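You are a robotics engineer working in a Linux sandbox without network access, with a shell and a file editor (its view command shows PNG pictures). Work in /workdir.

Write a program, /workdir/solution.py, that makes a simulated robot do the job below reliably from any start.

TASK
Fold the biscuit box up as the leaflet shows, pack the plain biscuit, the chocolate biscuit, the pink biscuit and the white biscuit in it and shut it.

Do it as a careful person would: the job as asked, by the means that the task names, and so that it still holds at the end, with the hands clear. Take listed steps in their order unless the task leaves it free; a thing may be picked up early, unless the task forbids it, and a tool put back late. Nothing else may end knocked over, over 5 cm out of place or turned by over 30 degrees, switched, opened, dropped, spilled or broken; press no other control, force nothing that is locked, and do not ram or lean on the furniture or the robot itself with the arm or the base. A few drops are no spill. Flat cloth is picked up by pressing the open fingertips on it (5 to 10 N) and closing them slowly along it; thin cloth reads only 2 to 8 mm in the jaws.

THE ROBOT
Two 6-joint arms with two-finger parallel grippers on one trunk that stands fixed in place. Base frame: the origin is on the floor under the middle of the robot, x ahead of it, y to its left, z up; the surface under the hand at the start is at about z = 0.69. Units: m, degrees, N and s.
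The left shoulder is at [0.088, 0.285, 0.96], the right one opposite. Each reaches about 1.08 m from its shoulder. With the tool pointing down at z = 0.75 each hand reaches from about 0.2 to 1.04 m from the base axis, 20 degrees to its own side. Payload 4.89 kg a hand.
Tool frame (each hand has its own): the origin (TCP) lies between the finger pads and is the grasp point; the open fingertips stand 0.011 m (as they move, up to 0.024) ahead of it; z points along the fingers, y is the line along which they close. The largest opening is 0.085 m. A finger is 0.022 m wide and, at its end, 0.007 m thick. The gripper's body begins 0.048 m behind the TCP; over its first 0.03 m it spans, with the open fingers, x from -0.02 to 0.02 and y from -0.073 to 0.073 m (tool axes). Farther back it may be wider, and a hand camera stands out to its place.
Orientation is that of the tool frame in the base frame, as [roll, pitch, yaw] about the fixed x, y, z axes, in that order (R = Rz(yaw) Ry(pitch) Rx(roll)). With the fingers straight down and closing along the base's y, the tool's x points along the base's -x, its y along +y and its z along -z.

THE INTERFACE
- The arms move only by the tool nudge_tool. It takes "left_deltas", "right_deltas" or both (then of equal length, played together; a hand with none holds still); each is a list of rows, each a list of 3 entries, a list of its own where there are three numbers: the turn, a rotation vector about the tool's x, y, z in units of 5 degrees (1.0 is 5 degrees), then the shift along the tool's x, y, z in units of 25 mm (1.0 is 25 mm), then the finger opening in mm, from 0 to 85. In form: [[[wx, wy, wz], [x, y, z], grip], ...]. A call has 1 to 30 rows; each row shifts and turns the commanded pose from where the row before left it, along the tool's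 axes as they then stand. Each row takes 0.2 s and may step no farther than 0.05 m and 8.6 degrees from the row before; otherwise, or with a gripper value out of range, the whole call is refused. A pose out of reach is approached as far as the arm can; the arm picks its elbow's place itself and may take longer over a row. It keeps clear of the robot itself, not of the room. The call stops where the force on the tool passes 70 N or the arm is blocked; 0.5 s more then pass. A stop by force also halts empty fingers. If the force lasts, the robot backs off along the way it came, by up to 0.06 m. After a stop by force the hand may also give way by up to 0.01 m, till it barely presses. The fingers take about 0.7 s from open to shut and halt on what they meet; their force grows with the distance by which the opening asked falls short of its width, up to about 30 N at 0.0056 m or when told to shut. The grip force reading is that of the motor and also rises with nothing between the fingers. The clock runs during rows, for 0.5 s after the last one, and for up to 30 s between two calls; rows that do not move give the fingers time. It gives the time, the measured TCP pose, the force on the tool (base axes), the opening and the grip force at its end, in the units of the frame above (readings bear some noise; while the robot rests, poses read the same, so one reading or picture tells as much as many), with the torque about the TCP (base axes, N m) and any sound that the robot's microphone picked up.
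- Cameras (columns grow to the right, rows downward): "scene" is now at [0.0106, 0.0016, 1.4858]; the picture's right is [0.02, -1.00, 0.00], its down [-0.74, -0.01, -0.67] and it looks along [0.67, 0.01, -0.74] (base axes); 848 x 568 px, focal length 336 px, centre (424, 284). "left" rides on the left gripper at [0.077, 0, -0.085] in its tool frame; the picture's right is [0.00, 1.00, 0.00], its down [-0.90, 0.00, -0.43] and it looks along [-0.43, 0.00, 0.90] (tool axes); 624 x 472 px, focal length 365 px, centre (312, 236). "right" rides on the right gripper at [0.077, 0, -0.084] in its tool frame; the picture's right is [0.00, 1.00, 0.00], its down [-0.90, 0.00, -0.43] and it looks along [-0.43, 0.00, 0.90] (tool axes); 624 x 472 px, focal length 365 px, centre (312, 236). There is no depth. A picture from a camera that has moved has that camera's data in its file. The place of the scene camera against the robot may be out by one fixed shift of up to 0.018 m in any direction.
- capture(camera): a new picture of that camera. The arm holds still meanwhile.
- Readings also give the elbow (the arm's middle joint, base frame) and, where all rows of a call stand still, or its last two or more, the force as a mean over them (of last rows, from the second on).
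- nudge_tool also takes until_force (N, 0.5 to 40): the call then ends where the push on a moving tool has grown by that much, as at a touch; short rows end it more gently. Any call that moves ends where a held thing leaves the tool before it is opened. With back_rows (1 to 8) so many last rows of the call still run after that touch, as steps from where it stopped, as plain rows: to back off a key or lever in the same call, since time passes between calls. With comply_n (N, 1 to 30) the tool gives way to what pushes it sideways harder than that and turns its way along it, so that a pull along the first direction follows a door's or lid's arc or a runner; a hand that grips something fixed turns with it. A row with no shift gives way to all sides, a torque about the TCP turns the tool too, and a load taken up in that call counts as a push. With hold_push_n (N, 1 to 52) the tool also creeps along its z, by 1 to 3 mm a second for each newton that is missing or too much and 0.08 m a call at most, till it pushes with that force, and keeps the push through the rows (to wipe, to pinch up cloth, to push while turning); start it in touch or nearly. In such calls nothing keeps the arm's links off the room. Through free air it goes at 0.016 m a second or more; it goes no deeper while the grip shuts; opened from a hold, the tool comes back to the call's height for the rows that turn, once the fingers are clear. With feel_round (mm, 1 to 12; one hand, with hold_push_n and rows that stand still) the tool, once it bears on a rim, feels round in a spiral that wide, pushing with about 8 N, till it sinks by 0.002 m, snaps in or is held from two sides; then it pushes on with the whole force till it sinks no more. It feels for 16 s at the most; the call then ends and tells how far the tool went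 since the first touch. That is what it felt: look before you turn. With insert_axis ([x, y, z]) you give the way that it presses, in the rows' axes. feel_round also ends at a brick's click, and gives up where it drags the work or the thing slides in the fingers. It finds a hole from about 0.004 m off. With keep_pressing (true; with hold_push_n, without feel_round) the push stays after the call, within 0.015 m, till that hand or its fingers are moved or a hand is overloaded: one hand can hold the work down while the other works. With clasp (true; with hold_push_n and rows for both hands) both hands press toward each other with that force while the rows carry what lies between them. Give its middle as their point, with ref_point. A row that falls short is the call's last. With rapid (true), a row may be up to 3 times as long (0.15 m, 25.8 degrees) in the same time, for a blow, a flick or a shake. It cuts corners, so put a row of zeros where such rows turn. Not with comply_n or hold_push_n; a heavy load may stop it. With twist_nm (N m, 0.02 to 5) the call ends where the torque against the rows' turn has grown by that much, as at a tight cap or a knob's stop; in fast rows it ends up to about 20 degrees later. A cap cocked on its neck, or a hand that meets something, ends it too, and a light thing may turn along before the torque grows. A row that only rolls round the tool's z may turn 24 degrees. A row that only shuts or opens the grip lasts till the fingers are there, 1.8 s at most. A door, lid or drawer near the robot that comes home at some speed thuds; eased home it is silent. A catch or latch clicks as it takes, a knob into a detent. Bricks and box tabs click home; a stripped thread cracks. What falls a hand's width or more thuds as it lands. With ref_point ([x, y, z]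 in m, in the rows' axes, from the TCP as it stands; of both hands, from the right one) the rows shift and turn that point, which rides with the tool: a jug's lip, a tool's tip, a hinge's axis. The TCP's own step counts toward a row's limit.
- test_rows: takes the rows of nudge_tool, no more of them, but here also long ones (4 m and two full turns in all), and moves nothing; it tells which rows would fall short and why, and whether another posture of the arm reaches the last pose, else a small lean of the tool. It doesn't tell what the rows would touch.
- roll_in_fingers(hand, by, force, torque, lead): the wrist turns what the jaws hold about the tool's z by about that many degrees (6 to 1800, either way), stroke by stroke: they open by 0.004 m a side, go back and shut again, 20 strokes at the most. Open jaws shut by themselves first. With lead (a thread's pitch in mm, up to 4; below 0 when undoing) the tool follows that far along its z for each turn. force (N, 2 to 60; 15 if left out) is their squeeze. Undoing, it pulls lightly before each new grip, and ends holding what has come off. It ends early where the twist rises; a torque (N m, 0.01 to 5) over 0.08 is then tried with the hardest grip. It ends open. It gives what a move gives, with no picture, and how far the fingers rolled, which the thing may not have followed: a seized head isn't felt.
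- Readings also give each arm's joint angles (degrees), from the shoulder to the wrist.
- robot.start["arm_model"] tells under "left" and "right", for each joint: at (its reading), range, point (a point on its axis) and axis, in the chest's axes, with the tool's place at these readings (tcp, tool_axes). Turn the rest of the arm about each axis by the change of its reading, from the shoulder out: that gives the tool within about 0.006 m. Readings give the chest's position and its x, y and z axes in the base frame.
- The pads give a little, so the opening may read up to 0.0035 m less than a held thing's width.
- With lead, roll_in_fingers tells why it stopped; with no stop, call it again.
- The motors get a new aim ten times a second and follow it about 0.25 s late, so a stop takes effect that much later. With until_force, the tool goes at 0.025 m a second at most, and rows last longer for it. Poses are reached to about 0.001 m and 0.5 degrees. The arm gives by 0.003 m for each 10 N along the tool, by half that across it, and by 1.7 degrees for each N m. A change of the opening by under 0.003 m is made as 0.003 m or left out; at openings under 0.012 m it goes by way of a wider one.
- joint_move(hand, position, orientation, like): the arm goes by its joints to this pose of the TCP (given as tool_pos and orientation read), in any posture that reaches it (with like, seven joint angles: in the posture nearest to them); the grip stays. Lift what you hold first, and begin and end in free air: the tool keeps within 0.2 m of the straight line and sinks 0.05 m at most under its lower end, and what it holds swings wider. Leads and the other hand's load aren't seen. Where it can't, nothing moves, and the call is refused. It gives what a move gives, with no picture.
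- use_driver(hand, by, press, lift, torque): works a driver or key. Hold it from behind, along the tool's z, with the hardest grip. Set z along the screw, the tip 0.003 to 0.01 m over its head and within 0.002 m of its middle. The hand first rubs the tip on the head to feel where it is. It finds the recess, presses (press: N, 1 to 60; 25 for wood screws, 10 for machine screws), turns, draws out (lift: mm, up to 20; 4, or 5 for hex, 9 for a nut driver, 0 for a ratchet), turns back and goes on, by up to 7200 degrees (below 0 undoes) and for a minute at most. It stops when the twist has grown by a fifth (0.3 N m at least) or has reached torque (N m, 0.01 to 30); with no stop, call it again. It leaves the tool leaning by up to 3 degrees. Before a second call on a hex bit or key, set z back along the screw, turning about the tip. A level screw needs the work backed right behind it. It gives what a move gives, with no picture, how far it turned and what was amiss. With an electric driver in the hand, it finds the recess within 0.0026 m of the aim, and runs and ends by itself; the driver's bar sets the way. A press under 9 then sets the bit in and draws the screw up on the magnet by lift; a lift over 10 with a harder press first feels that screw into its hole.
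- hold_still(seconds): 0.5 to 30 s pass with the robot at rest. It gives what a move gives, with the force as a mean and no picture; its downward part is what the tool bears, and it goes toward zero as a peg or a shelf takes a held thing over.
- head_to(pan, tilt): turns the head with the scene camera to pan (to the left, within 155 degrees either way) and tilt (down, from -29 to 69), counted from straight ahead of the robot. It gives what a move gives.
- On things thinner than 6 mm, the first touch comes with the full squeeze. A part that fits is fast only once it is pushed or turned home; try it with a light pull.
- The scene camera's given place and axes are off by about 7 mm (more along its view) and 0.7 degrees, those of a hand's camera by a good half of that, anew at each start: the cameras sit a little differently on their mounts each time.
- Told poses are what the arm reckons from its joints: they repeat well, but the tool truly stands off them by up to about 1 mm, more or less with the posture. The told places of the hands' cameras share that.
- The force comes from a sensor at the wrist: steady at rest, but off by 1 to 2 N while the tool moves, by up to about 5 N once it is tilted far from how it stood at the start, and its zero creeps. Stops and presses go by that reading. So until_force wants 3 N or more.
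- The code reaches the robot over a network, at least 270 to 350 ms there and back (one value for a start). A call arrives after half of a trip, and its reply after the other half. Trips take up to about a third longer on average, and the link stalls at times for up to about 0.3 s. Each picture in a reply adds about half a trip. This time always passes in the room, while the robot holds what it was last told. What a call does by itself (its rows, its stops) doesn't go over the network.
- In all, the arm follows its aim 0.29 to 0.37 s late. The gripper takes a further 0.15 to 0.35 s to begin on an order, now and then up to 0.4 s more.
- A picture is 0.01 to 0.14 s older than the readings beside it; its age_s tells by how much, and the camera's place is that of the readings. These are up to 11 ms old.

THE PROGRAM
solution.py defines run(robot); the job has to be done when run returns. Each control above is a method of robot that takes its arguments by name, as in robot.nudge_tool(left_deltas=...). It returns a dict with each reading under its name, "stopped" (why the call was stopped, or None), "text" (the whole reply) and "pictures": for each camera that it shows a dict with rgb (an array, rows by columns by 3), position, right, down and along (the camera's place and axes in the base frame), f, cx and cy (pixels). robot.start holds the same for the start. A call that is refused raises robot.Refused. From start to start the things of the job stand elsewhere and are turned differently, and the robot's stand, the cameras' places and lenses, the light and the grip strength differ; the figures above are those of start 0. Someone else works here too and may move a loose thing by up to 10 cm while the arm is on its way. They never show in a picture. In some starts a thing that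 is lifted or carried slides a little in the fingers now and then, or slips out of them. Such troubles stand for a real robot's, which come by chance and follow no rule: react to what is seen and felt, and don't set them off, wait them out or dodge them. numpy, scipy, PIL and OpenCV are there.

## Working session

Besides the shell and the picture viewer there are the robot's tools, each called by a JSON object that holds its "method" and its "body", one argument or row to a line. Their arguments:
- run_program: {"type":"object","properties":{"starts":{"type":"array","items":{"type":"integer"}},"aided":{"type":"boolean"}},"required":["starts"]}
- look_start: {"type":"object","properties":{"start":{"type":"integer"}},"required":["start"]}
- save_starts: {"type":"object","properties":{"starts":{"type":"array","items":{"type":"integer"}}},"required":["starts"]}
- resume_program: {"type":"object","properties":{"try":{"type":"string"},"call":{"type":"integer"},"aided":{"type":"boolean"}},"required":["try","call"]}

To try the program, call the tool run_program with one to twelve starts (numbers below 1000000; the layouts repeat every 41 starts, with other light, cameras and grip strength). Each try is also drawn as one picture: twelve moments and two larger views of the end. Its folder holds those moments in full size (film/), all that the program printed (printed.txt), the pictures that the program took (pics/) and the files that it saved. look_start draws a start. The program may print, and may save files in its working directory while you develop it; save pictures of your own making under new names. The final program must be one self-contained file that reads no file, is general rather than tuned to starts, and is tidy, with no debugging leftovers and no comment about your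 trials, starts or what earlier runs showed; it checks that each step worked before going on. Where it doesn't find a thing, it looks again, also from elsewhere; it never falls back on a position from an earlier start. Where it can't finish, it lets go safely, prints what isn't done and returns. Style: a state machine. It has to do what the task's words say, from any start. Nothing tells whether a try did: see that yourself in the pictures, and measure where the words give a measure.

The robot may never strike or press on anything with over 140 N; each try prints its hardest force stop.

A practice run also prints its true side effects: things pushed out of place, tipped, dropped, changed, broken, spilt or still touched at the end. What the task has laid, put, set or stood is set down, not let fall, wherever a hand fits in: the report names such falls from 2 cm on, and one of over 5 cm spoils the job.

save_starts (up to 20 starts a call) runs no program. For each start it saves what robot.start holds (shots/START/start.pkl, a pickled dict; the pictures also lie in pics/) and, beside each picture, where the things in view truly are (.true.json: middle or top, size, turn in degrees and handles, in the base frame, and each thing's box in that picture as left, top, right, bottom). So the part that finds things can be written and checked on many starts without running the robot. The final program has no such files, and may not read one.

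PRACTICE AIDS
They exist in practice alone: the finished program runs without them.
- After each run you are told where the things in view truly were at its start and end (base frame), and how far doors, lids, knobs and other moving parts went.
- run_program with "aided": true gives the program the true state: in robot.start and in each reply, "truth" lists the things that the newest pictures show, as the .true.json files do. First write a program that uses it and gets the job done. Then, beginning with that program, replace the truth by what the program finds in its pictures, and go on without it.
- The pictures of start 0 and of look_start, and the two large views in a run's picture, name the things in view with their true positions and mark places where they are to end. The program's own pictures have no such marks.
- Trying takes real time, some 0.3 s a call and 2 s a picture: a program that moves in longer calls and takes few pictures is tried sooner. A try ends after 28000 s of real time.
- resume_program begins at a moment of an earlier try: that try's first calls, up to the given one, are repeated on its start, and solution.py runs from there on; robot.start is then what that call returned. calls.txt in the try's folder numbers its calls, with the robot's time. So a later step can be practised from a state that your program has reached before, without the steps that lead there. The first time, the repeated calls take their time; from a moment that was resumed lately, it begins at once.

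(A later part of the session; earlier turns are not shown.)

```bash
cd /workdir; ls; wc -l p1_base.py p2_sight.py p3_job.py job.py; cat mk.sh go.sh
```

```text
__pycache__
dev.py
go.sh
job.py
kin.py
l.sh
lib0.py
mk.sh
p1_base.py
p2_sight.py
p3_job.py
pics
runs
s.sh
shots
solution.py
start0
steps.py
tools.py
v.sh
w
   382 p1_base.py
   289 p2_sight.py
   693 p3_job.py
  1364 job.py
  2728 total
#!/bin/bash
cd /workdir; cat p1_base.py p2_sight.py p3_job.py > job.py; python3 -m pyflakes job.py 2>/dev/null; python3 -c "import job"
#!/bin/bash
# go.sh "<args of dev.main>"
cd /workdir; ./mk.sh; cat > solution.py <<EOF
import sys; sys.path.insert(0,'/workdir')
import dev
def run(robot): dev.main(robot,$1)
EOF
```

```bash
cd /workdir; cat p1_base.py
```

```text
"""Fold a mailer box from its flat blank, pack four biscuits in it and shut it.

Lengths are in mm and angles in degrees. The world frame is the robot's base frame with z = 0 on
the counter. The box frame has its origin under the middle of the box's base, u from the front
wall towards the lid and v to the left of that.
"""
import re
from collections import namedtuple
from contextlib import suppress
from enum import Enum

import cv2
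import numpy as np
from scipy.ndimage import gaussian_filter1d, map_coordinates
from scipy.optimize import least_squares
from scipy.spatial.transform import Rotation

COUNTER = np.array([0.0, 0.0, 690.0])
UP = np.array([0.0, 0.0, 1.0])


class Setback(Exception):
    """A step has not worked; its state may be tried again."""


class OutOfReach(Setback):
    """An arm has fallen short of a pose."""


# ---------------------------------------------------------------------------- geometry

def vec(*parts):
    return np.array(parts, float)


def cos_sin(angle):
    return np.cos(np.radians(angle)), np.sin(np.radians(angle))


def level(heading):
    """The level unit vector with this heading."""
    return vec(*cos_sin(heading), 0)


def upright(angle):
    """The unit vector in the u-z plane that rises from +u by this angle."""
    c, s = cos_sin(angle)
    return vec(c, 0, s)


def turned(axis, angle):
    return Rotation.from_rotvec(np.radians(angle) * np.asarray(axis, float)).as_matrix()


def wrap(angle):
    return (angle + 180) % 360 - 180


def sweep(start, end, step):
    """Angles from start to end, both included, at most a step apart."""
    return np.linspace(start, end, int(np.ceil(abs(end - start) / step)) + 1)


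class Place(namedtuple("Place", "x y heading")):
    """A frame that lies on the counter."""

    def to_world(self, points):
        return np.asarray(points, float) @ turned(UP, self.heading).T + (self.x, self.y, 0)

    def from_world(self, points):
        return (np.asarray(points, float) - (self.x, self.y, 0)) @ turned(UP, self.heading)

    def apart(self, other):
        """Distance and turn between two places."""
        return np.hypot(self.x - other.x, self.y - other.y), abs(wrap(self.heading - other.heading))


WORLD = Place(0.0, 0.0, 0.0)


# ---------------------------------------------------------------------------- the box

CARD = 1.5                      # half the thickness of the card
HALF_LENGTH, HALF_WIDTH = 76.5, 86.5
WALL = 51.2                     # height of a wall from crease to crease
EAR_HINGE, EAR_FOOT = 73.2, 89.5
ROLLED_WALL = -73.0             # u of the middle of the finished front wall
LID_END, FLAP_END = 270.3, 312.6
WING_HINGE, WING = 82.0, 42.7
LEFT, RIGHT = 1, -1
NAME = {LEFT: "left", RIGHT: "right"}

# A panel folds up about the line through `hinge` that is square to the heading `out`.
Panel = namedtuple("Panel", "parent hinge out outline")


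def mirrored(half):
    return half + [(u, -v) for u, v in reversed(half)]


def blank_panels():
    panels = {
        "base": Panel(None, (0, 0), 0, mirrored([(-76.5, 86.5), (76.5, 86.5)])),
        "front wall": Panel("base", (-76.5, 0), 180, mirrored([(-128.1, 88), (-76.5, 88)])),
        "wall top": Panel("front wall", (-128.1, 0), 180, mirrored([(-134.6, 84), (-128.1, 84)])),
        "inner wall": Panel("wall top", (-134.6, 0), 180, mirrored(
            [(-183.2, 30), (-186, 31), (-186, 63), (-183.2, 65), (-183.2, 81), (-134.6, 84)])),
        "back wall": Panel("base", (76.5, 0), 0, mirrored([(76.5, 86.5), (127.8, 86.5)])),
        "lid": Panel("back wall", (127.8, 0), 0, mirrored([(127.8, 82.5), (LID_END, 82.5)])),
        "flap": Panel("lid", (LID_END, 0), 0, mirrored([(LID_END, 77), (FLAP_END, 65)])),
    }
    for side, name in NAME.items():
        def own(points):
            return [(u, side * v) for u, v in points]
        panels[f"{name} side"] = Panel("base", (0, side * HALF_WIDTH), side * 90, own(
            [(-74, 86.5), (-74, 137.5), (73, 137.5), (73, 86.5)]))
        panels[f"{name} front ear"] = Panel(f"{name} side", (-74, 0), 180, own(
            [(-74, 89.5), (-133, 89.5), (-133, 125.5), (-113.3, 135.5), (-74, 135.5)]))
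        panels[f"{name} back ear"] = Panel(f"{name} side", (73, 0), 0, own(
            [(73, 89.5), (131.6, 89.5), (131.6, 125.5), (111.8, 135.5), (73, 135.5)]))
        panels[f"{name} wing"] = Panel("lid", (0, side * WING_HINGE), side * 90, own(
            [(134, 82), (135.5, 90), (141.4, 100.2), (158, 113), (180.6, 124.7), (246.7, 124.7), (263.5, 82)]))
    return panels


PANELS = blank_panels()
FLAT = {name: 0.0 for name in PANELS}


def panel_frames(angles):
    """For each panel, the turn and shift that take it from the flat blank to its folded place."""
    frames = {}
    for name, panel in PANELS.items():
        turn, shift = frames.get(panel.parent, (np.eye(3), np.zeros(3)))
        hinge = vec(*panel.hinge, CARD)
        fold = turned(level(panel.out - 90), angles[name])
        frames[name] = turn @ fold, turn @ (hinge - fold @ hinge) + shift
    return frames


def folded(points, owners, angles):
    """Points of the flat blank, each on the panel named in `owners`, where folding takes them."""
    result = np.empty_like(points)
    for name, (turn, shift) in panel_frames(angles).items():
        own = owners == name
        result[own] = points[own] @ turn.T + shift
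    return result


def rim_samples(spacing=4.0):
    """Points along the outline of every panel, with the outline's direction and the panel's name."""
    points, directions, owners = [], [], []
    for name, panel in PANELS.items():
        corners = np.c_[panel.outline, np.full(len(panel.outline), CARD)]
        for a, b in zip(corners, np.roll(corners, -1, 0)):
            length = np.linalg.norm(b - a)
            for along in np.arange(3, length - 2.5, spacing):
                points.append(a + (b - a) * along / length)
                directions.append((b - a) / length)
                owners.append(name)
    return np.array(points), np.array(directions), np.array(owners)


def face_samples(spacing=18.0):
    """Points well inside the panels, and the panel of each."""
    points, owners = [], []
    for name, panel in PANELS.items():
        outline = np.float32(panel.outline)
        low, high = outline.min(0) + 7, outline.max(0) - 7
        for u in sweep(low[0], high[0], spacing):
            for v in sweep(low[1], high[1], spacing):
                if cv2.pointPolygonTest(outline, (float(u), float(v)), True) > 5:
                    points.append((u, v, CARD))
                    owners.append(name)
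    return np.array(points), np.array(owners)


RIM, RIM_DIRECTION, RIM_OWNER = rim_samples()
FACE, FACE_OWNER = face_samples()


def solids(angles):
    """Each panel's two faces as polygons in the box frame."""
    return {name: [np.c_[PANELS[name].outline, np.full(len(PANELS[name].outline), z)] @ turn.T + shift
                   for z in (0, 2 * CARD)]
            for name, (turn, shift) in panel_frames(angles).items()}


# ---------------------------------------------------------------------------- the hands

FINGER_HALF_WIDTH, FINGER_THICKNESS = 11.0, 7.0
STIFFNESS = 2.6                 # N for each mm that the fingertips are held back from their aim
POINTING_DOWN = np.diag([-1.0, 1.0, -1.0])

# A waypoint; what is left out stays as it is. `at` is the point midway between the fingertips and
# `yaw` the heading of the hand's side that is away from its camera. With `lean` the fingertips
# are ahead of the wrist along that heading, with `roll` to the left of it.
To = namedtuple("To", "at yaw lean roll grip", defaults=(None,) * 5)


def attitude(yaw, lean, roll):
    return Rotation.from_euler("ZYX", [yaw, -lean, roll], degrees=True).as_matrix() @ POINTING_DOWN


def tips_ahead(opening):
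    """How far the fingertips stand ahead of the TCP at this opening."""
    return 24 - 57 * (0.995 - np.sqrt(1 - (opening / 114 - 0.1) ** 2))


class Hand:
    """One arm, moved through waypoints in the frame that its rig works in."""

    def __init__(self, rig, side):
        self.rig, self.side, self.name = rig, side, NAME[side]
        self.pressing = False
        self.aim = vec(0, 0, 0, 0, 0, 0, min(85, round(self.width)))
        self.aim = self.measured()

    @property
    def width(self):
        return self.rig.readings[f"{self.name}_width"] * 1000

    @property
    def force(self):
        return np.array(self.rig.readings[f"{self.name}_wrist_force"]) @ turned(UP, self.rig.frame.heading)

    @property
    def tip(self):
        return self.rig.frame.from_world(self.aim[:3])

    @property
    def true_tip(self):
        return self.rig.frame.from_world(self.measured()[:3])

    @property
    def axis(self):
        """The way that the fingers point."""
        return attitude(self.aim[3] - self.rig.frame.heading, *self.aim[4:6])[:, 2]

    def measured(self):
        readings = self.rig.readings
        turn = Rotation.from_euler("xyz", readings[f"{self.name}_orientation"], degrees=True).as_matrix()
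        yaw, pitch, roll = Rotation.from_matrix(turn @ POINTING_DOWN).as_euler("ZYX", degrees=True)
        tip = np.array(readings[f"{self.name}_tool_pos"]) * 1000 - COUNTER + turn[:, 2] * tips_ahead(self.aim[6])
        return np.r_[tip, self.aim[3] + wrap(yaw - self.aim[3]), -pitch, roll, self.aim[6]]

    def plan(self, waypoints, frame, step, turn):
        """The aims, one for each row, that lead through the waypoints."""
        aims = [self.aim]
        for to in waypoints:
            goal = aims[-1].copy()
            if to.at is not None:
                goal[:3] = frame.to_world(to.at)
            yaw = None if to.yaw is None else to.yaw + frame.heading
            for index, value in enumerate((yaw, to.lean, to.roll, to.grip), 3):
                if value is not None:
                    goal[index] = value
            change = goal - aims[-1]
            count = max(np.linalg.norm(change[:3]) / step, np.linalg.norm(change[3:6]) / turn, 1)
            aims += list(np.linspace(aims[-1], goal, int(np.ceil(count - 1e-6)) + 1)[1:])
        return aims[1:]

    def rows(self, aims):
        def pose(aim):
            turn = attitude(*aim[3:6])
            return aim[:3] - turn[:, 2] * tips_ahead(aim[6]), turn

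        rows, (position, turn) = [], pose(self.aim)
        for aim in aims:
            new_position, new_turn = pose(aim)
            spin = Rotation.from_matrix(turn.T @ new_turn).as_rotvec(degrees=True)
            rows.append([list(spin / 5), list(turn.T @ (new_position - position) / 25), float(aim[6])])
            position, turn = new_position, new_turn
        return rows

    def move(self, *waypoints, step=35, turn=7, frame=None, **options):
        """Go through the waypoints. Returns whether a touch asked for by until_force ended the move."""
        self.pressing = False
        other = self.rig.hands[-self.side]
        aims = self.plan(waypoints, frame or self.rig.frame, step, turn)
        interruptions = 0
        while aims:
            batch = aims[:30]
            reply = self.rig.call("nudge_tool", **{f"{self.name}_deltas": self.rows(batch)}, **options)
            if not other.pressing:
                other.aim = other.measured()
            stop, short = reply["stopped"], "out of reach" in reply["text"]
            if not stop and not short:
                self.aim, aims = batch[-1], aims[30:]
                continue
            row = re.search(r"row (\d+)", stop or "")
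            done = int(row.group(1)) if row else len(batch)
            self.aim = batch[min(done, len(batch)) - 1]
            self.aim = self.measured()
            if short:
                raise OutOfReach(f"the {self.name} hand cannot reach a pose")
            if "as much as was asked" in stop:
                return True
            interruptions += 1
            if "held thing" not in stop or interruptions > 8:
                raise Setback(f"the {self.name} hand was {stop}")
            rest = [To(aim[:3], *aim[3:]) for aim in aims[max(done - 1, 0):]]
            aims = self.plan(rest, WORLD, step, turn)
        return False

    def shift(self, by, **options):
        return self.move(To(self.tip + by), **options)

    def travel(self, *waypoints, frame=None):
        """A move through free air, with what is left of the arm's error taken out at its end."""
        goal = self.plan(waypoints, frame or self.rig.frame, np.inf, np.inf)[-1]
        try:
            self.move(*waypoints, frame=frame)
        except OutOfReach:
            if np.linalg.norm(goal[:2] - self.aim[:2]) > 25:
                self.move(*waypoints[-2:], frame=frame)
        if np.linalg.norm(goal - self.measured()) > 1.5:
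            self.aim = self.measured()
            self.move(To(goal[:3], *goal[3:]), frame=WORLD)

    def over(self, at, yaw, lean=0, roll=0, grip=0, height=100, frame=None):
        """Rise to a safe height, cross to above a point and come down to it."""
        frame = frame or self.rig.frame
        here = frame.from_world(self.aim[:3])
        self.travel(To((here[0], here[1], max(height, here[2]))),
                    To((at[0], at[1], max(height, at[2])), yaw, lean, roll, grip), To(at), frame=frame)

    def dwell(self, seconds):
        """Keep the pose, and the push that goes with it."""
        self.move(*[To()] * round(seconds / 0.2))

        self.move(To(grip=opening), To(), To(), To())

    def press(self, force, rounds=3):
        """Press straight down and go on while the other hand works; further rounds ease any sideways drag."""
        for _ in range(rounds):
            eased = self.aim.copy()
            if self.pressing:
                eased[:2] += (turned(UP, self.rig.frame.heading) @ self.force)[:2] / STIFFNESS
            reply = self.rig.call("nudge_tool", **{f"{self.name}_deltas": self.rows([eased] * 6)}, hold_push_n=force,
                                  keep_pressing=True, insert_axis=list(attitude(*self.aim[3:6]).T @ -UP))
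            self.aim, self.pressing = self.measured(), True
            if reply["stopped"] or self.force[2] < force / 2:
                raise Setback(f"the {self.name} hand has not come to bear on the box")
            if np.linalg.norm(self.force[:2]) < force / 8:
                return

    def let_go(self, opening=None, distance=70):
        """Ease the push, open the fingers if asked to, and draw the hand back along them."""
        if self.pressing:
            self.shift(UP * (self.force[2] / STIFFNESS + 2), step=5)
            if self.force[2] > 4:
                self.shift(UP * (self.force[2] / STIFFNESS + 2), step=5)
            self.aim = self.measured()
        if opening is not None:
            self.set_grip(opening)
        self.shift(-self.axis * distance, step=15)
        self.aim = self.measured()


class Rig:
    """The robot: its newest readings, its two hands, and the frame that they work in."""

    def __init__(self, robot):
        self.robot, self.readings, self.frame = robot, robot.start, WORLD
        self.calls = self.clicks = 0
        self.hands = {side: Hand(self, side) for side in NAME}

    def call(self, control, **arguments):
        self.calls += 1
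        try:
            reply = getattr(self.robot, control)(**arguments)
        except self.robot.Refused as refusal:
            raise Setback(f"the robot refused a call: {refusal}") from refusal
        self.clicks += reply["text"].count("click")
        if "left_tool_pos" in reply:
            self.readings = reply
        return reply

    def capture(self, camera):
        return self.call("capture", camera=camera)["pictures"][camera]
```

```bash
cd /workdir; cat p2_sight.py; cat dev.py
```

```text
# ---------------------------------------------------------------------------- sight

CARD_TINT = 0.16                # how much yellower than the counter the card is
DARK = 55                       # what is darker than this is taken for the robot's own gripper
MOUNT_DOUBT = {"scene": vec(9, 9, 14, 0.7, 0.7, 0.7), "left": vec(4, 4, 7, 0.4, 0.4, 0.4),
               "right": vec(4, 4, 7, 0.4, 0.4, 0.4)}


class Camera:
    """What has been learned about a camera: its mount's error and the colour it gives the counter."""

    def __init__(self, name):
        self.name, self.mount, self.counter_tint, self.counter_colour = name, np.zeros(6), None, None


def colour_of(rgb):
    """Brightness, red against green and green against blue, all as logarithms."""
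    red, green, blue = np.moveaxis(np.log(rgb + 7), -1, 0)
    return np.stack([(red + green + blue) / 3, red - green, green - blue], -1)


class Picture:
    def __init__(self, shot, camera):
        self.camera, self.focus, self.centre = camera, shot["f"], vec(shot["cx"], shot["cy"]) - 0.5
        self.told_origin = np.array(shot["position"]) * 1000 - COUNTER
        self.told_axes = np.column_stack([shot["right"], shot["down"], shot["along"]])
        self.rgb = np.asarray(shot["rgb"], np.float32)[..., :3] + 1
        smooth = cv2.GaussianBlur(self.rgb, (0, 0), 1.0)
        self.light = smooth.mean(2)
        tint = np.log(smooth[..., :2].mean(2) / smooth[..., 2])
        if camera.counter_tint is None:
            self.learn_counter(smooth, tint)
        self.tint = tint - camera.counter_tint
        self.yellow = self.rgb[..., :2].mean(2) - np.exp(camera.counter_tint) * self.rgb[..., 2]

    def learn_counter(self, rgb, tint):
        """The counter has the commonest tint on the work top that has the card's tint beside it."""
        spots = np.stack(np.meshgrid(np.arange(550, 950, 4), np.arange(-500, 200, 4), [0]), -1).reshape(-1, 3)
        pixels = self.project(spots)
        columns, rows = np.int32(pixels[self.sample(self.light, pixels, 0) > DARK]).T
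        counts, bounds = np.histogram(tint[rows, columns], np.arange(-0.4, 0.7, 0.005))
        counts, gap = gaussian_filter1d(counts.astype(float), 3), round(CARD_TINT / 0.005)
        self.camera.counter_tint = bounds[np.argmax(counts[:-gap] ** 2 * counts[gap:])] + 0.0025
        bare = np.abs(tint[rows, columns] - self.camera.counter_tint) < 0.03
        self.camera.counter_colour = np.median(colour_of(rgb[rows, columns][bare]), 0)

    def viewpoint(self, mount=None):
        mount = self.camera.mount if mount is None else mount
        return (self.told_origin + self.told_axes @ mount[:3],
                self.told_axes @ Rotation.from_rotvec(mount[3:], degrees=True).as_matrix())

    def project(self, points, mount=None):
        origin, axes = self.viewpoint(mount)
        seen = (points - origin) @ axes
        return self.centre + self.focus * seen[..., :2] / np.maximum(seen[..., 2:], 10)

    @staticmethod
    def sample(image, pixels, outside=np.nan):
        return map_coordinates(image, [pixels[..., 1], pixels[..., 0]], order=1, cval=outside)

    def from_above(self, xs, ys, z, frame=WORLD):
        """The picture laid onto a level plane: rows go with xs and columns with ys."""
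        grid = np.stack(np.meshgrid(xs, ys, [z], indexing="ij"), -1)[:, :, 0]
        pixels = np.float32(self.project(frame.to_world(grid)))
        return cv2.remap(self.rgb, pixels[..., 0], pixels[..., 1], cv2.INTER_LINEAR)

    def cardness(self):
        """+1 where card shows, -1 where something else does, 0 where the gripper hides it."""
        card = (self.tint > CARD_TINT * 0.6) & (self.tint < CARD_TINT * 2.8)
        return np.where(self.light < DARK, 0, np.where(card, 1, -1)).astype(np.float32)

    def outline_of(self, place, angles, mount=None):
        """The mask of the pixels that the box would cover."""
        mask = np.zeros(self.light.shape, np.uint8)
        for faces in solids(angles).values():
            lower, upper = (np.int32(np.round(self.project(place.to_world(face), mount) * 16)) for face in faces)
            walls = np.stack([lower, np.roll(lower, 1, 0), np.roll(upper, 1, 0), upper], 1)
            for polygon in (lower, upper, *walls):
                cv2.fillPoly(mask, [polygon], 1, shift=4)
        return mask


Matches = namedtuple("Matches", "points owners pixels normals expected")


def match_outline(picture, place, angles, span, mount=None):
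    """Pair points of the box's silhouette with the card's edge, found within `span` pixels of them."""
    def pixels_of(points):
        return picture.project(place.to_world(folded(points, RIM_OWNER, angles)), mount)

    middle = pixels_of(RIM)
    along = pixels_of(RIM + RIM_DIRECTION) - middle
    normals = along[:, ::-1] * (1, -1) / (np.linalg.norm(along, axis=1, keepdims=True) + 1e-9)
    mask = picture.outline_of(place, angles, mount).astype(np.float32)
    normals *= np.sign(picture.sample(mask, middle - 5 * normals, 0)
                       - picture.sample(mask, middle + 5 * normals, 0))[:, None]
    outer_face = np.sign(((pixels_of(RIM + UP) - middle) * normals).sum(1))
    points = RIM + UP * CARD * outer_face[:, None]
    pixels = pixels_of(points)

    def probe(image, offsets, outside=np.nan):
        return picture.sample(image, pixels[:, None] + normals[:, None] * np.reshape(offsets, (-1, 1)), outside)

    offsets = np.arange(-span - 4, span + 4.1, 0.5)
    usable = (probe(mask, [2, 4, 7]) < 0.5).all(1) & (probe(mask, [-2, -4]) > 0.5).all(1)
    usable &= (probe(picture.light, [-5, -3, 3, 5], 0) > DARK).all(1)
    drop = -gaussian_filter1d(np.nan_to_num(probe(picture.yellow, offsets)), 2.5, order=1)
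    best, rows = drop[:, 7:-7].argmax(1) + 7, np.arange(len(points))
    before, peak, after = (drop[rows, best + k] for k in (-1, 0, 1))
    offset = offsets[best] + np.clip(0.25 * (before - after) / (before - 2 * peak + after - 1e-9), -0.5, 0.5)
    pixels = pixels + normals * offset[:, None]
    inner, outer = probe(picture.tint, [-3.5, 3.5]).T
    found = usable & (inner > CARD_TINT * 0.6) & (outer < CARD_TINT * 0.7) & (inner - outer > CARD_TINT * 0.35)
    found &= (probe(picture.light, [-4, 4], 0) > DARK).all(1)
    return Matches(points[found], RIM_OWNER[found], pixels[found], normals[found], usable.sum())


Fit = namedtuple("Fit", "place angles mount support share doubt")


def fit_box(pictures, place, angles, loose=(), calibrate=False, place_doubt=(30, 30, 10), spans=(16, 8, 4, 3)):
    """Fit the box's place, the angles of the `loose` panels and, if asked, the camera's mount."""
    camera = pictures[0].camera
    start = np.r_[place, [angles[name] for name in loose], np.zeros(6 * calibrate)]
    doubt = np.r_[place_doubt, np.full(len(loose), 4.0), MOUNT_DOUBT[camera.name][:6 * calibrate]]

    def unpack(x):
        return Place(*x[:3]), {**angles, **dict(zip(loose, x[3:]))}, x[-6:] if calibrate else camera.mount

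    def errors(x):
        place, angles, mount = unpack(x)
        return np.concatenate(
            [((picture.project(place.to_world(folded(m.points, m.owners, angles)), mount) - m.pixels)
              * m.normals).sum(1) for picture, m in zip(pictures, matches)])

    def costs(x):
        misses = errors(x)
        return np.r_[0.5 * misses / np.sqrt(1 + (misses / tolerance) ** 2), (x - start) / doubt]

    x = start.copy()
    for span in spans:
        matches = [match_outline(picture, *unpack(x)[:2], span, unpack(x)[2]) for picture in pictures]
        tolerance = span / 2.5
        solution = least_squares(costs, x, x_scale=doubt, max_nfev=10)
        x = solution.x
    support = int((np.abs(errors(x)) < 1.5).sum())
    slopes = solution.jac[:, :3 + len(loose)]
    spread = np.sqrt(np.diag(np.linalg.inv(slopes.T @ slopes)))
    return Fit(*unpack(x), support, support / max(1, sum(m.expected for m in matches)),
               max(spread[0], spread[1], spread[2] * 2))


def trusted(fit):
    return fit.support >= 35 and fit.share >= 0.55 and fit.doubt < 1.5


def search_box(picture, angles, around, reach, turn):
    """The place within `reach` and `turn` of a given one where the box best covers the card in view."""
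    inside = folded(FACE, FACE_OWNER, angles)
    footprint = np.ones((140, 100), np.uint8)
    corner = vec(-280, -250)
    for faces in solids(angles).values():
        cv2.fillPoly(footprint, [np.int32(np.round((faces[0][:, :2] - corner)[:, ::-1] / 5))], 0)
    distance = cv2.distanceTransform(footprint, cv2.DIST_L2, 3) * 5
    ring = np.argwhere((distance > 10) & (distance < 26))[::6] * 5 + corner
    probes = np.r_[inside[::2], np.c_[ring, np.zeros(len(ring))]]
    weights = np.r_[np.full(len(inside[::2]), 1 / len(inside[::2])), np.full(len(ring), -1 / len(ring))]
    cardness = np.pad(picture.cardness(), 1)
    limit = np.array(cardness.shape[::-1]) - 1

    def best_near(centre, reach, turn, step, turn_step):
        offsets = sweep(-reach, reach, step)
        spots = np.stack(np.meshgrid(centre.x + offsets, centre.y + offsets, [0]), -1).reshape(-1, 3)
        results = []
        for heading in centre.heading + sweep(-turn, turn, turn_step):
            pixels = picture.project(spots[:, None] + probes @ turned(UP, heading).T)
            columns, rows = np.moveaxis(np.clip(np.int32(pixels + 1.5), 0, limit), -1, 0)
            scores = cardness[rows, columns] @ weights
            results.append((scores.max(), Place(*spots[scores.argmax(), :2], heading)))
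        return max(results)[1]

    return best_near(best_near(around, reach, turn, 16, 6), 16, 6, 4, 1.5)


def left_unfolded(picture, place, angles, name):
    """Whether card shows where this panel would stick out, had it not been folded."""
    outside = cv2.dilate(picture.outline_of(place, angles), np.ones((11, 11), np.uint8)) == 0
    cardness = picture.cardness()
    for share in (0, 0.2, 0.4, 0.6):
        extra = (picture.outline_of(place, {**angles, name: angles[name] * share}) > 0) & outside & (cardness != 0)
        if extra.sum() > 250 and cardness[extra].mean() > 0.6:
            return True
    return False


BISCUIT_RADIUS = 26.0
# The colour of each biscuit against the counter's, how far it may be off, and the height that it shows at.
Looks = namedtuple("Looks", "colour spread height")
BISCUITS = {"plain": Looks((-0.2, 0.25, 0.52), (0.50, 0.08, 0.12), 27),
            "chocolate": Looks((-1.08, 0.245, 0.13), (0.40, 0.06, 0.08), 26),
            "pink": Looks((-0.05, 0.47, -0.13), (0.50, 0.14, 0.10), 29),
            "white": Looks((0.3, 0.025, 0.035), (0.22, 0.035, 0.035), 29)}


def find_biscuit(picture, kind, around, reach):
    """The middle of the biscuit of this kind within `reach` of a point, or None if it doesn't show."""
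    looks, cell = BISCUITS[kind], 1.5
    xs, ys = (np.arange(-reach - 45, reach + 45, cell) + middle for middle in around[:2])
    plan = cv2.GaussianBlur(picture.from_above(xs, ys, looks.height), (0, 0), 1.0)
    misfit = (colour_of(plan) - picture.camera.counter_colour - looks.colour) / looks.spread
    alike = np.float32(np.exp(-(misfit ** 2).sum(2) ** 2 / 16))
    radius = np.hypot(*np.mgrid[-27:28, -27:28]) * cell
    disc, ring = radius < BISCUIT_RADIUS - 1, (radius > BISCUIT_RADIUS + 1) & (radius < BISCUIT_RADIUS + 14)
    score = cv2.filter2D(alike, -1, np.float32(disc / disc.sum() - ring / ring.sum()))[30:-30, 30:-30]
    if score.max() < 0.45:
        return None
    row, column = np.array(np.unravel_index(score.argmax(), score.shape)) + 30
    weights = alike[row - 27:row + 28, column - 27:column + 28] * (radius < BISCUIT_RADIUS + 5)
    offset = (np.mgrid[-27:28, -27:28] * weights).sum((1, 2)) / weights.sum() * cell
    return vec(xs[row] + offset[0], ys[column] + offset[1], 0)


class Worktop:
    """The counter as the head camera sees it: its front edge and the outlines of what stands on it."""
    CELL = 4.0
    XS, YS = np.arange(300, 1200, CELL), np.arange(-900, 500, CELL)

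    def __init__(self, picture, blank):
        plan = cv2.GaussianBlur(np.log(picture.from_above(self.XS, self.YS, 0) + 20), (0, 0), 1.0)
        along_x, along_y = (np.abs(np.gradient(plan, axis=axis)).max(2) for axis in (0, 1))
        own = np.zeros(along_x.shape, np.uint8)
        for faces in solids(FLAT).values():
            cv2.fillPoly(own, [self.cells(blank.to_world(faces[0]))[:, ::-1].copy()], 1)
        free = cv2.dilate(own, np.ones((7, 7), np.uint8)) == 0
        self.edge = self.find_front_edge(along_x * free, blank)
        grid = np.stack(np.meshgrid(self.XS, self.YS, [0], indexing="ij"), -1)[:, :, 0]
        lines = (np.hypot(along_x, along_y) > 0.035) & free & (self.depth(grid) > 16)
        _, labels, stats, _ = cv2.connectedComponentsWithStats(np.uint8(lines))
        things = lines & (stats[labels, cv2.CC_STAT_AREA] > 25)
        self.room = cv2.distanceTransform(np.uint8(~things), cv2.DIST_L2, 5) * self.CELL

    def cells(self, points):
        cells = np.int32(np.round((points[..., :2] - (self.XS[0], self.YS[0])) / self.CELL))
        return np.clip(cells, 0, (len(self.XS) - 1, len(self.YS) - 1))

    def find_front_edge(self, steps, blank):
        """A frame on the farthest long straight line that runs across in front of the blank."""
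        across = np.arange(-420, 420, self.CELL)
        depths = np.arange(-320, -60, 2.0)
        grid = np.stack(np.meshgrid(depths, across, [0], indexing="ij"), -1)[:, :, 0]
        strengths = {}
        for heading in sweep(-12, 12, 0.5):
            rows, columns = np.moveaxis(self.cells(Place(blank.x, blank.y, heading).to_world(grid)), -1, 0)
            strengths[heading] = np.minimum(steps[rows, columns], 0.04).mean(1)
        heading = max(strengths, key=lambda h: np.sum(np.diff(strengths[h]) ** 2))
        strength = strengths[heading]
        strong = np.flatnonzero(strength > (strength.max() + np.median(strength)) / 2)
        origin = Place(blank.x, blank.y, heading).to_world((depths[strong[-1]] - 4, 0, 0))
        return Place(*origin[:2], heading)

    def depth(self, points):
        """How far behind the front edge these points lie."""
        return self.edge.from_world(points)[..., 0]

    def best_place(self, wish, turn, zones, reaches):
        """The place near `wish` that keeps the zones (box frame) free and the box on the counter.

        `reaches` lists (side, point of the box frame, least and greatest distance from that arm's base).
        """
        zone = np.array([(u, v, 0) for u0, u1, v0, v1 in zones
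                         for u in sweep(u0, u1, 12) for v in sweep(v0, v1, 12)])
        base = np.array([(u, v, 0) for u in (-HALF_LENGTH, HALF_LENGTH) for v in (-HALF_WIDTH, HALF_WIDTH)])
        spots = np.stack(np.meshgrid(wish.x + sweep(-48, 160, 8), wish.y + sweep(-240, 120, 8), [0]), -1)
        spots = spots.reshape(-1, 1, 3)
        options = []
        for heading in wish.heading + sweep(-turn, turn, 5):
            spin = turned(UP, heading).T
            room = self.room[tuple(np.moveaxis(self.cells(spots + zone @ spin), -1, 0))]
            cost = np.hypot(spots[:, 0, 0] - wish.x, spots[:, 0, 1] - wish.y) + 3 * abs(heading - wish.heading)
            cost += 30 * np.maximum(0, 9 - room).sum(1) + 3 * np.maximum(0, 25 - room.min(1))
            margin = self.depth(spots + base @ spin).min(1)
            cost += 30 * np.maximum(0, 18 - margin) + 2 * np.maximum(0, 40 - margin)
            for side, point, least, most in reaches:
                distance = np.linalg.norm(spots[:, 0] + vec(*point, 0) @ spin - (60, side * 420, 0), axis=1)
                cost += 12 * (np.maximum(0, distance - most) + np.maximum(0, least - distance))
            options.append((cost.min(), Place(*spots[cost.argmin(), 0, :2], heading)))
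        return min(options)[1]
"""dev wrapper: logs every call against the truth, pickles the job at each state"""
import sys, os, pickle, inspect, importlib, traceback, time
sys.path.insert(0,'/workdir')
import numpy as np
import job as J
SHORT={'right side':'RS','left side':'LS','right front ear':'RF','left front ear':'LF','right back ear':'RB','left back ear':'LB','front wall':'FW','wall top':'WT','inner wall':'IW','back wall':'BW','lid':'LID','lid flap':'FL','right lid wing':'RW','left lid wing':'LW'}
f=lambda v,k=0:'('+','.join(f'{x:.{k}f}' for x in v)+')'
class D: faults={}; poses=[]; state=''; n=0; truth={}; ang={}; out=None; box=None; job=None; bis={}; t=0
def log(*a): print(*a,file=D.out,flush=True)
def where():
    fr=[x for x in inspect.stack(0) if x.filename.endswith('job.py') and isinstance(x.frame.f_locals.get('self'),J.Job) and x.function not in('run','step','picture')]
    return '<'.join(f'{x.function}:{x.lineno}' for x in fr[:1])
def truth(r):
    ch=[]
    for t in r.get('truth',[]):
        n=t['name']; D.truth[n]=t
        if 'now' in t and n[12:] in SHORT:
            k=SHORT[n[12:]]
            if abs(t['now']-D.ang.get(k,0))>=2: ch.append(f"{k}={t['now']:.0f}"); D.ang[k]=t['now']
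        if n=='biscuit box':
            b=np.r_[np.array(t['centre'])*1000-[0,0,690],(t['yaw']+90+180)%360-180,t['tilt']]
            if D.box is None or np.abs(b-D.box).max()>=2: ch.append('box'+f(b)); D.box=b
            D.now=b
        if n.endswith(' biscuit'):
            b=np.r_[np.array(t['centre'])*1000-[0,0,690],t['tilt']]
            if n in D.bis and np.abs(b-D.bis[n]).max()>=2: ch.append(n[:3]+f(np.r_[D.job.rig.frame.from_world(b[:3]),b[3]]))
            if n not in D.bis or np.abs(b-D.bis[n]).max()>=2: D.bis[n]=b
    return ' '.join(ch)
call0=J.Rig.call
def call(self,control,**a):
    D.n+=1; r=call0(self,control,**a); ch=truth(r); D.t=r.get('t',D.t)
    hs=[h for h in self.hands.values() if h.name+'_deltas' in a]
    snd=[l for l in r['text'].split('\n') if 'heard' in l or 'out of reach' in l]
    s=' '.join(f"{h.name[0].upper()}{f(h.true_tip,1)} F{f(h.force,1)} w{h.width:.1f}"+(f" g{self.readings[h.name+'_finger_force']:.1f}" if 40<h.width<57 else '') for h in hs)
    log(f'#{D.n}',where(),s or a.get('camera',control),ch,*snd,(r.get('stopped') or '')[:90])
    if D.faults and eval(D.faults[0][0],dict(A=D.ang,n=D.n,w=where(),job=D.job,T=D.truth)): log('   FAULT'); exec(D.faults.pop(0)[1],dict(job=D.job,J=J,fail=fail,np=np))
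    return r
J.Rig.call=call
rows0=J.Hand.rows
def rows(self,aims):
    w=where()
    for a in aims: D.poses.append((D.state,w,tuple(self.rig.frame),[a if h is self else h.aim for h in self.rig.hands.values()]))
    return rows0(self,aims)
J.Hand.rows=rows
def logfit(name,r,loose,cal):
    e=np.array(r.place)-D.now[[0,1,3]] if D.box is not None else np.array(r.place)
    log('   fit',name,'err',f(e,1),r.support,f'{r.share:.2f} {r.doubt:.1f}',*[f'{n}={r.angles[n]:.0f}' for n in loose],f(r.mount,1) if cal else '')
fit0=J.fit_box
def fit_box(pictures,place,angles,loose=(),**k):
    r=fit0(pictures,place,angles,loose,**k)
    if not D.job.shapes: logfit(pictures[0].camera.name,r,loose,k.get('calibrate'))
    return r
J.fit_box=fit_box
jf0=J.Job.fit
def jfit(self,picture,reach=130):
    r=jf0(self,picture,reach)
    if self.shapes: logfit(picture.camera.name,r,self.shapes[0],False)
    return r
J.Job.fit=jfit
fb0=J.find_biscuit
def find_biscuit(picture,kind,around,reach):
    r=fb0(picture,kind,around,reach); t=D.bis.get(kind+' biscuit')
    if r is not None: log('   see',kind,f(r[:2]-t[:2],1) if t is not None else f(r[:2]))
    return r
J.find_biscuit=find_biscuit
step0=J.Job.step
def step(self,state):
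    robot=self.rig.robot; self.rig.robot=None; view=self.view; self.view=None; rd=self.rig.readings; self.rig.readings={k:v for k,v in rd.items() if k!='pictures'}
    pickle.dump((self,{k:getattr(D,k) for k in('n','truth','ang','box','bis','poses')}),open(f'{state.name}.pkl','wb')); self.rig.robot=robot; self.view=view
    log(f'== {state.name} after call {D.n} t={D.t:.0f}',' '.join(f'{k}={v:.0f}' for k,v in D.ang.items()))
    D.state=state.name
    if state.name==D.stop: raise SystemExit
    try: step0(self,state)
    except J.Setback as e:
        log('!! SETBACK',e)
        if D.strict: D.job.picture('scene'); raise SystemExit
        raise
J.Job.step=step
def fail(): raise J.Setback('induced')
def main(robot,resume=None,stop=None,strict=True,hook=None,faults=()):
    D.faults=list(faults)
    D.out=open('log.txt','w'); D.stop=stop; D.strict=strict
    try:
        if resume:
            job,d=pickle.load(open(f'/workdir/runs/{resume[0]}/{resume[1]}.pkl','rb')); job.rig.robot=robot
            for k,v in d.items(): setattr(D,k,v)
            D.now=D.box; D.job=job; job.__dict__.setdefault('shapes',[]); job.__dict__.setdefault('view',None)
            if hook: hook(job)
            job.run(J.State[resume[1]])
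        else:
            D.job=job=J.Job(robot); truth(robot.start)
            if hook: hook(job)
            job.run()
    except SystemExit: pass
    except Exception: log(traceback.format_exc())
    pickle.dump(D.poses,open('poses.pkl','wb'))
    log('== END',D.n,f't={D.t:.0f}',' '.join(f'{k}={v:.0f}' for k,v in D.ang.items()))
```

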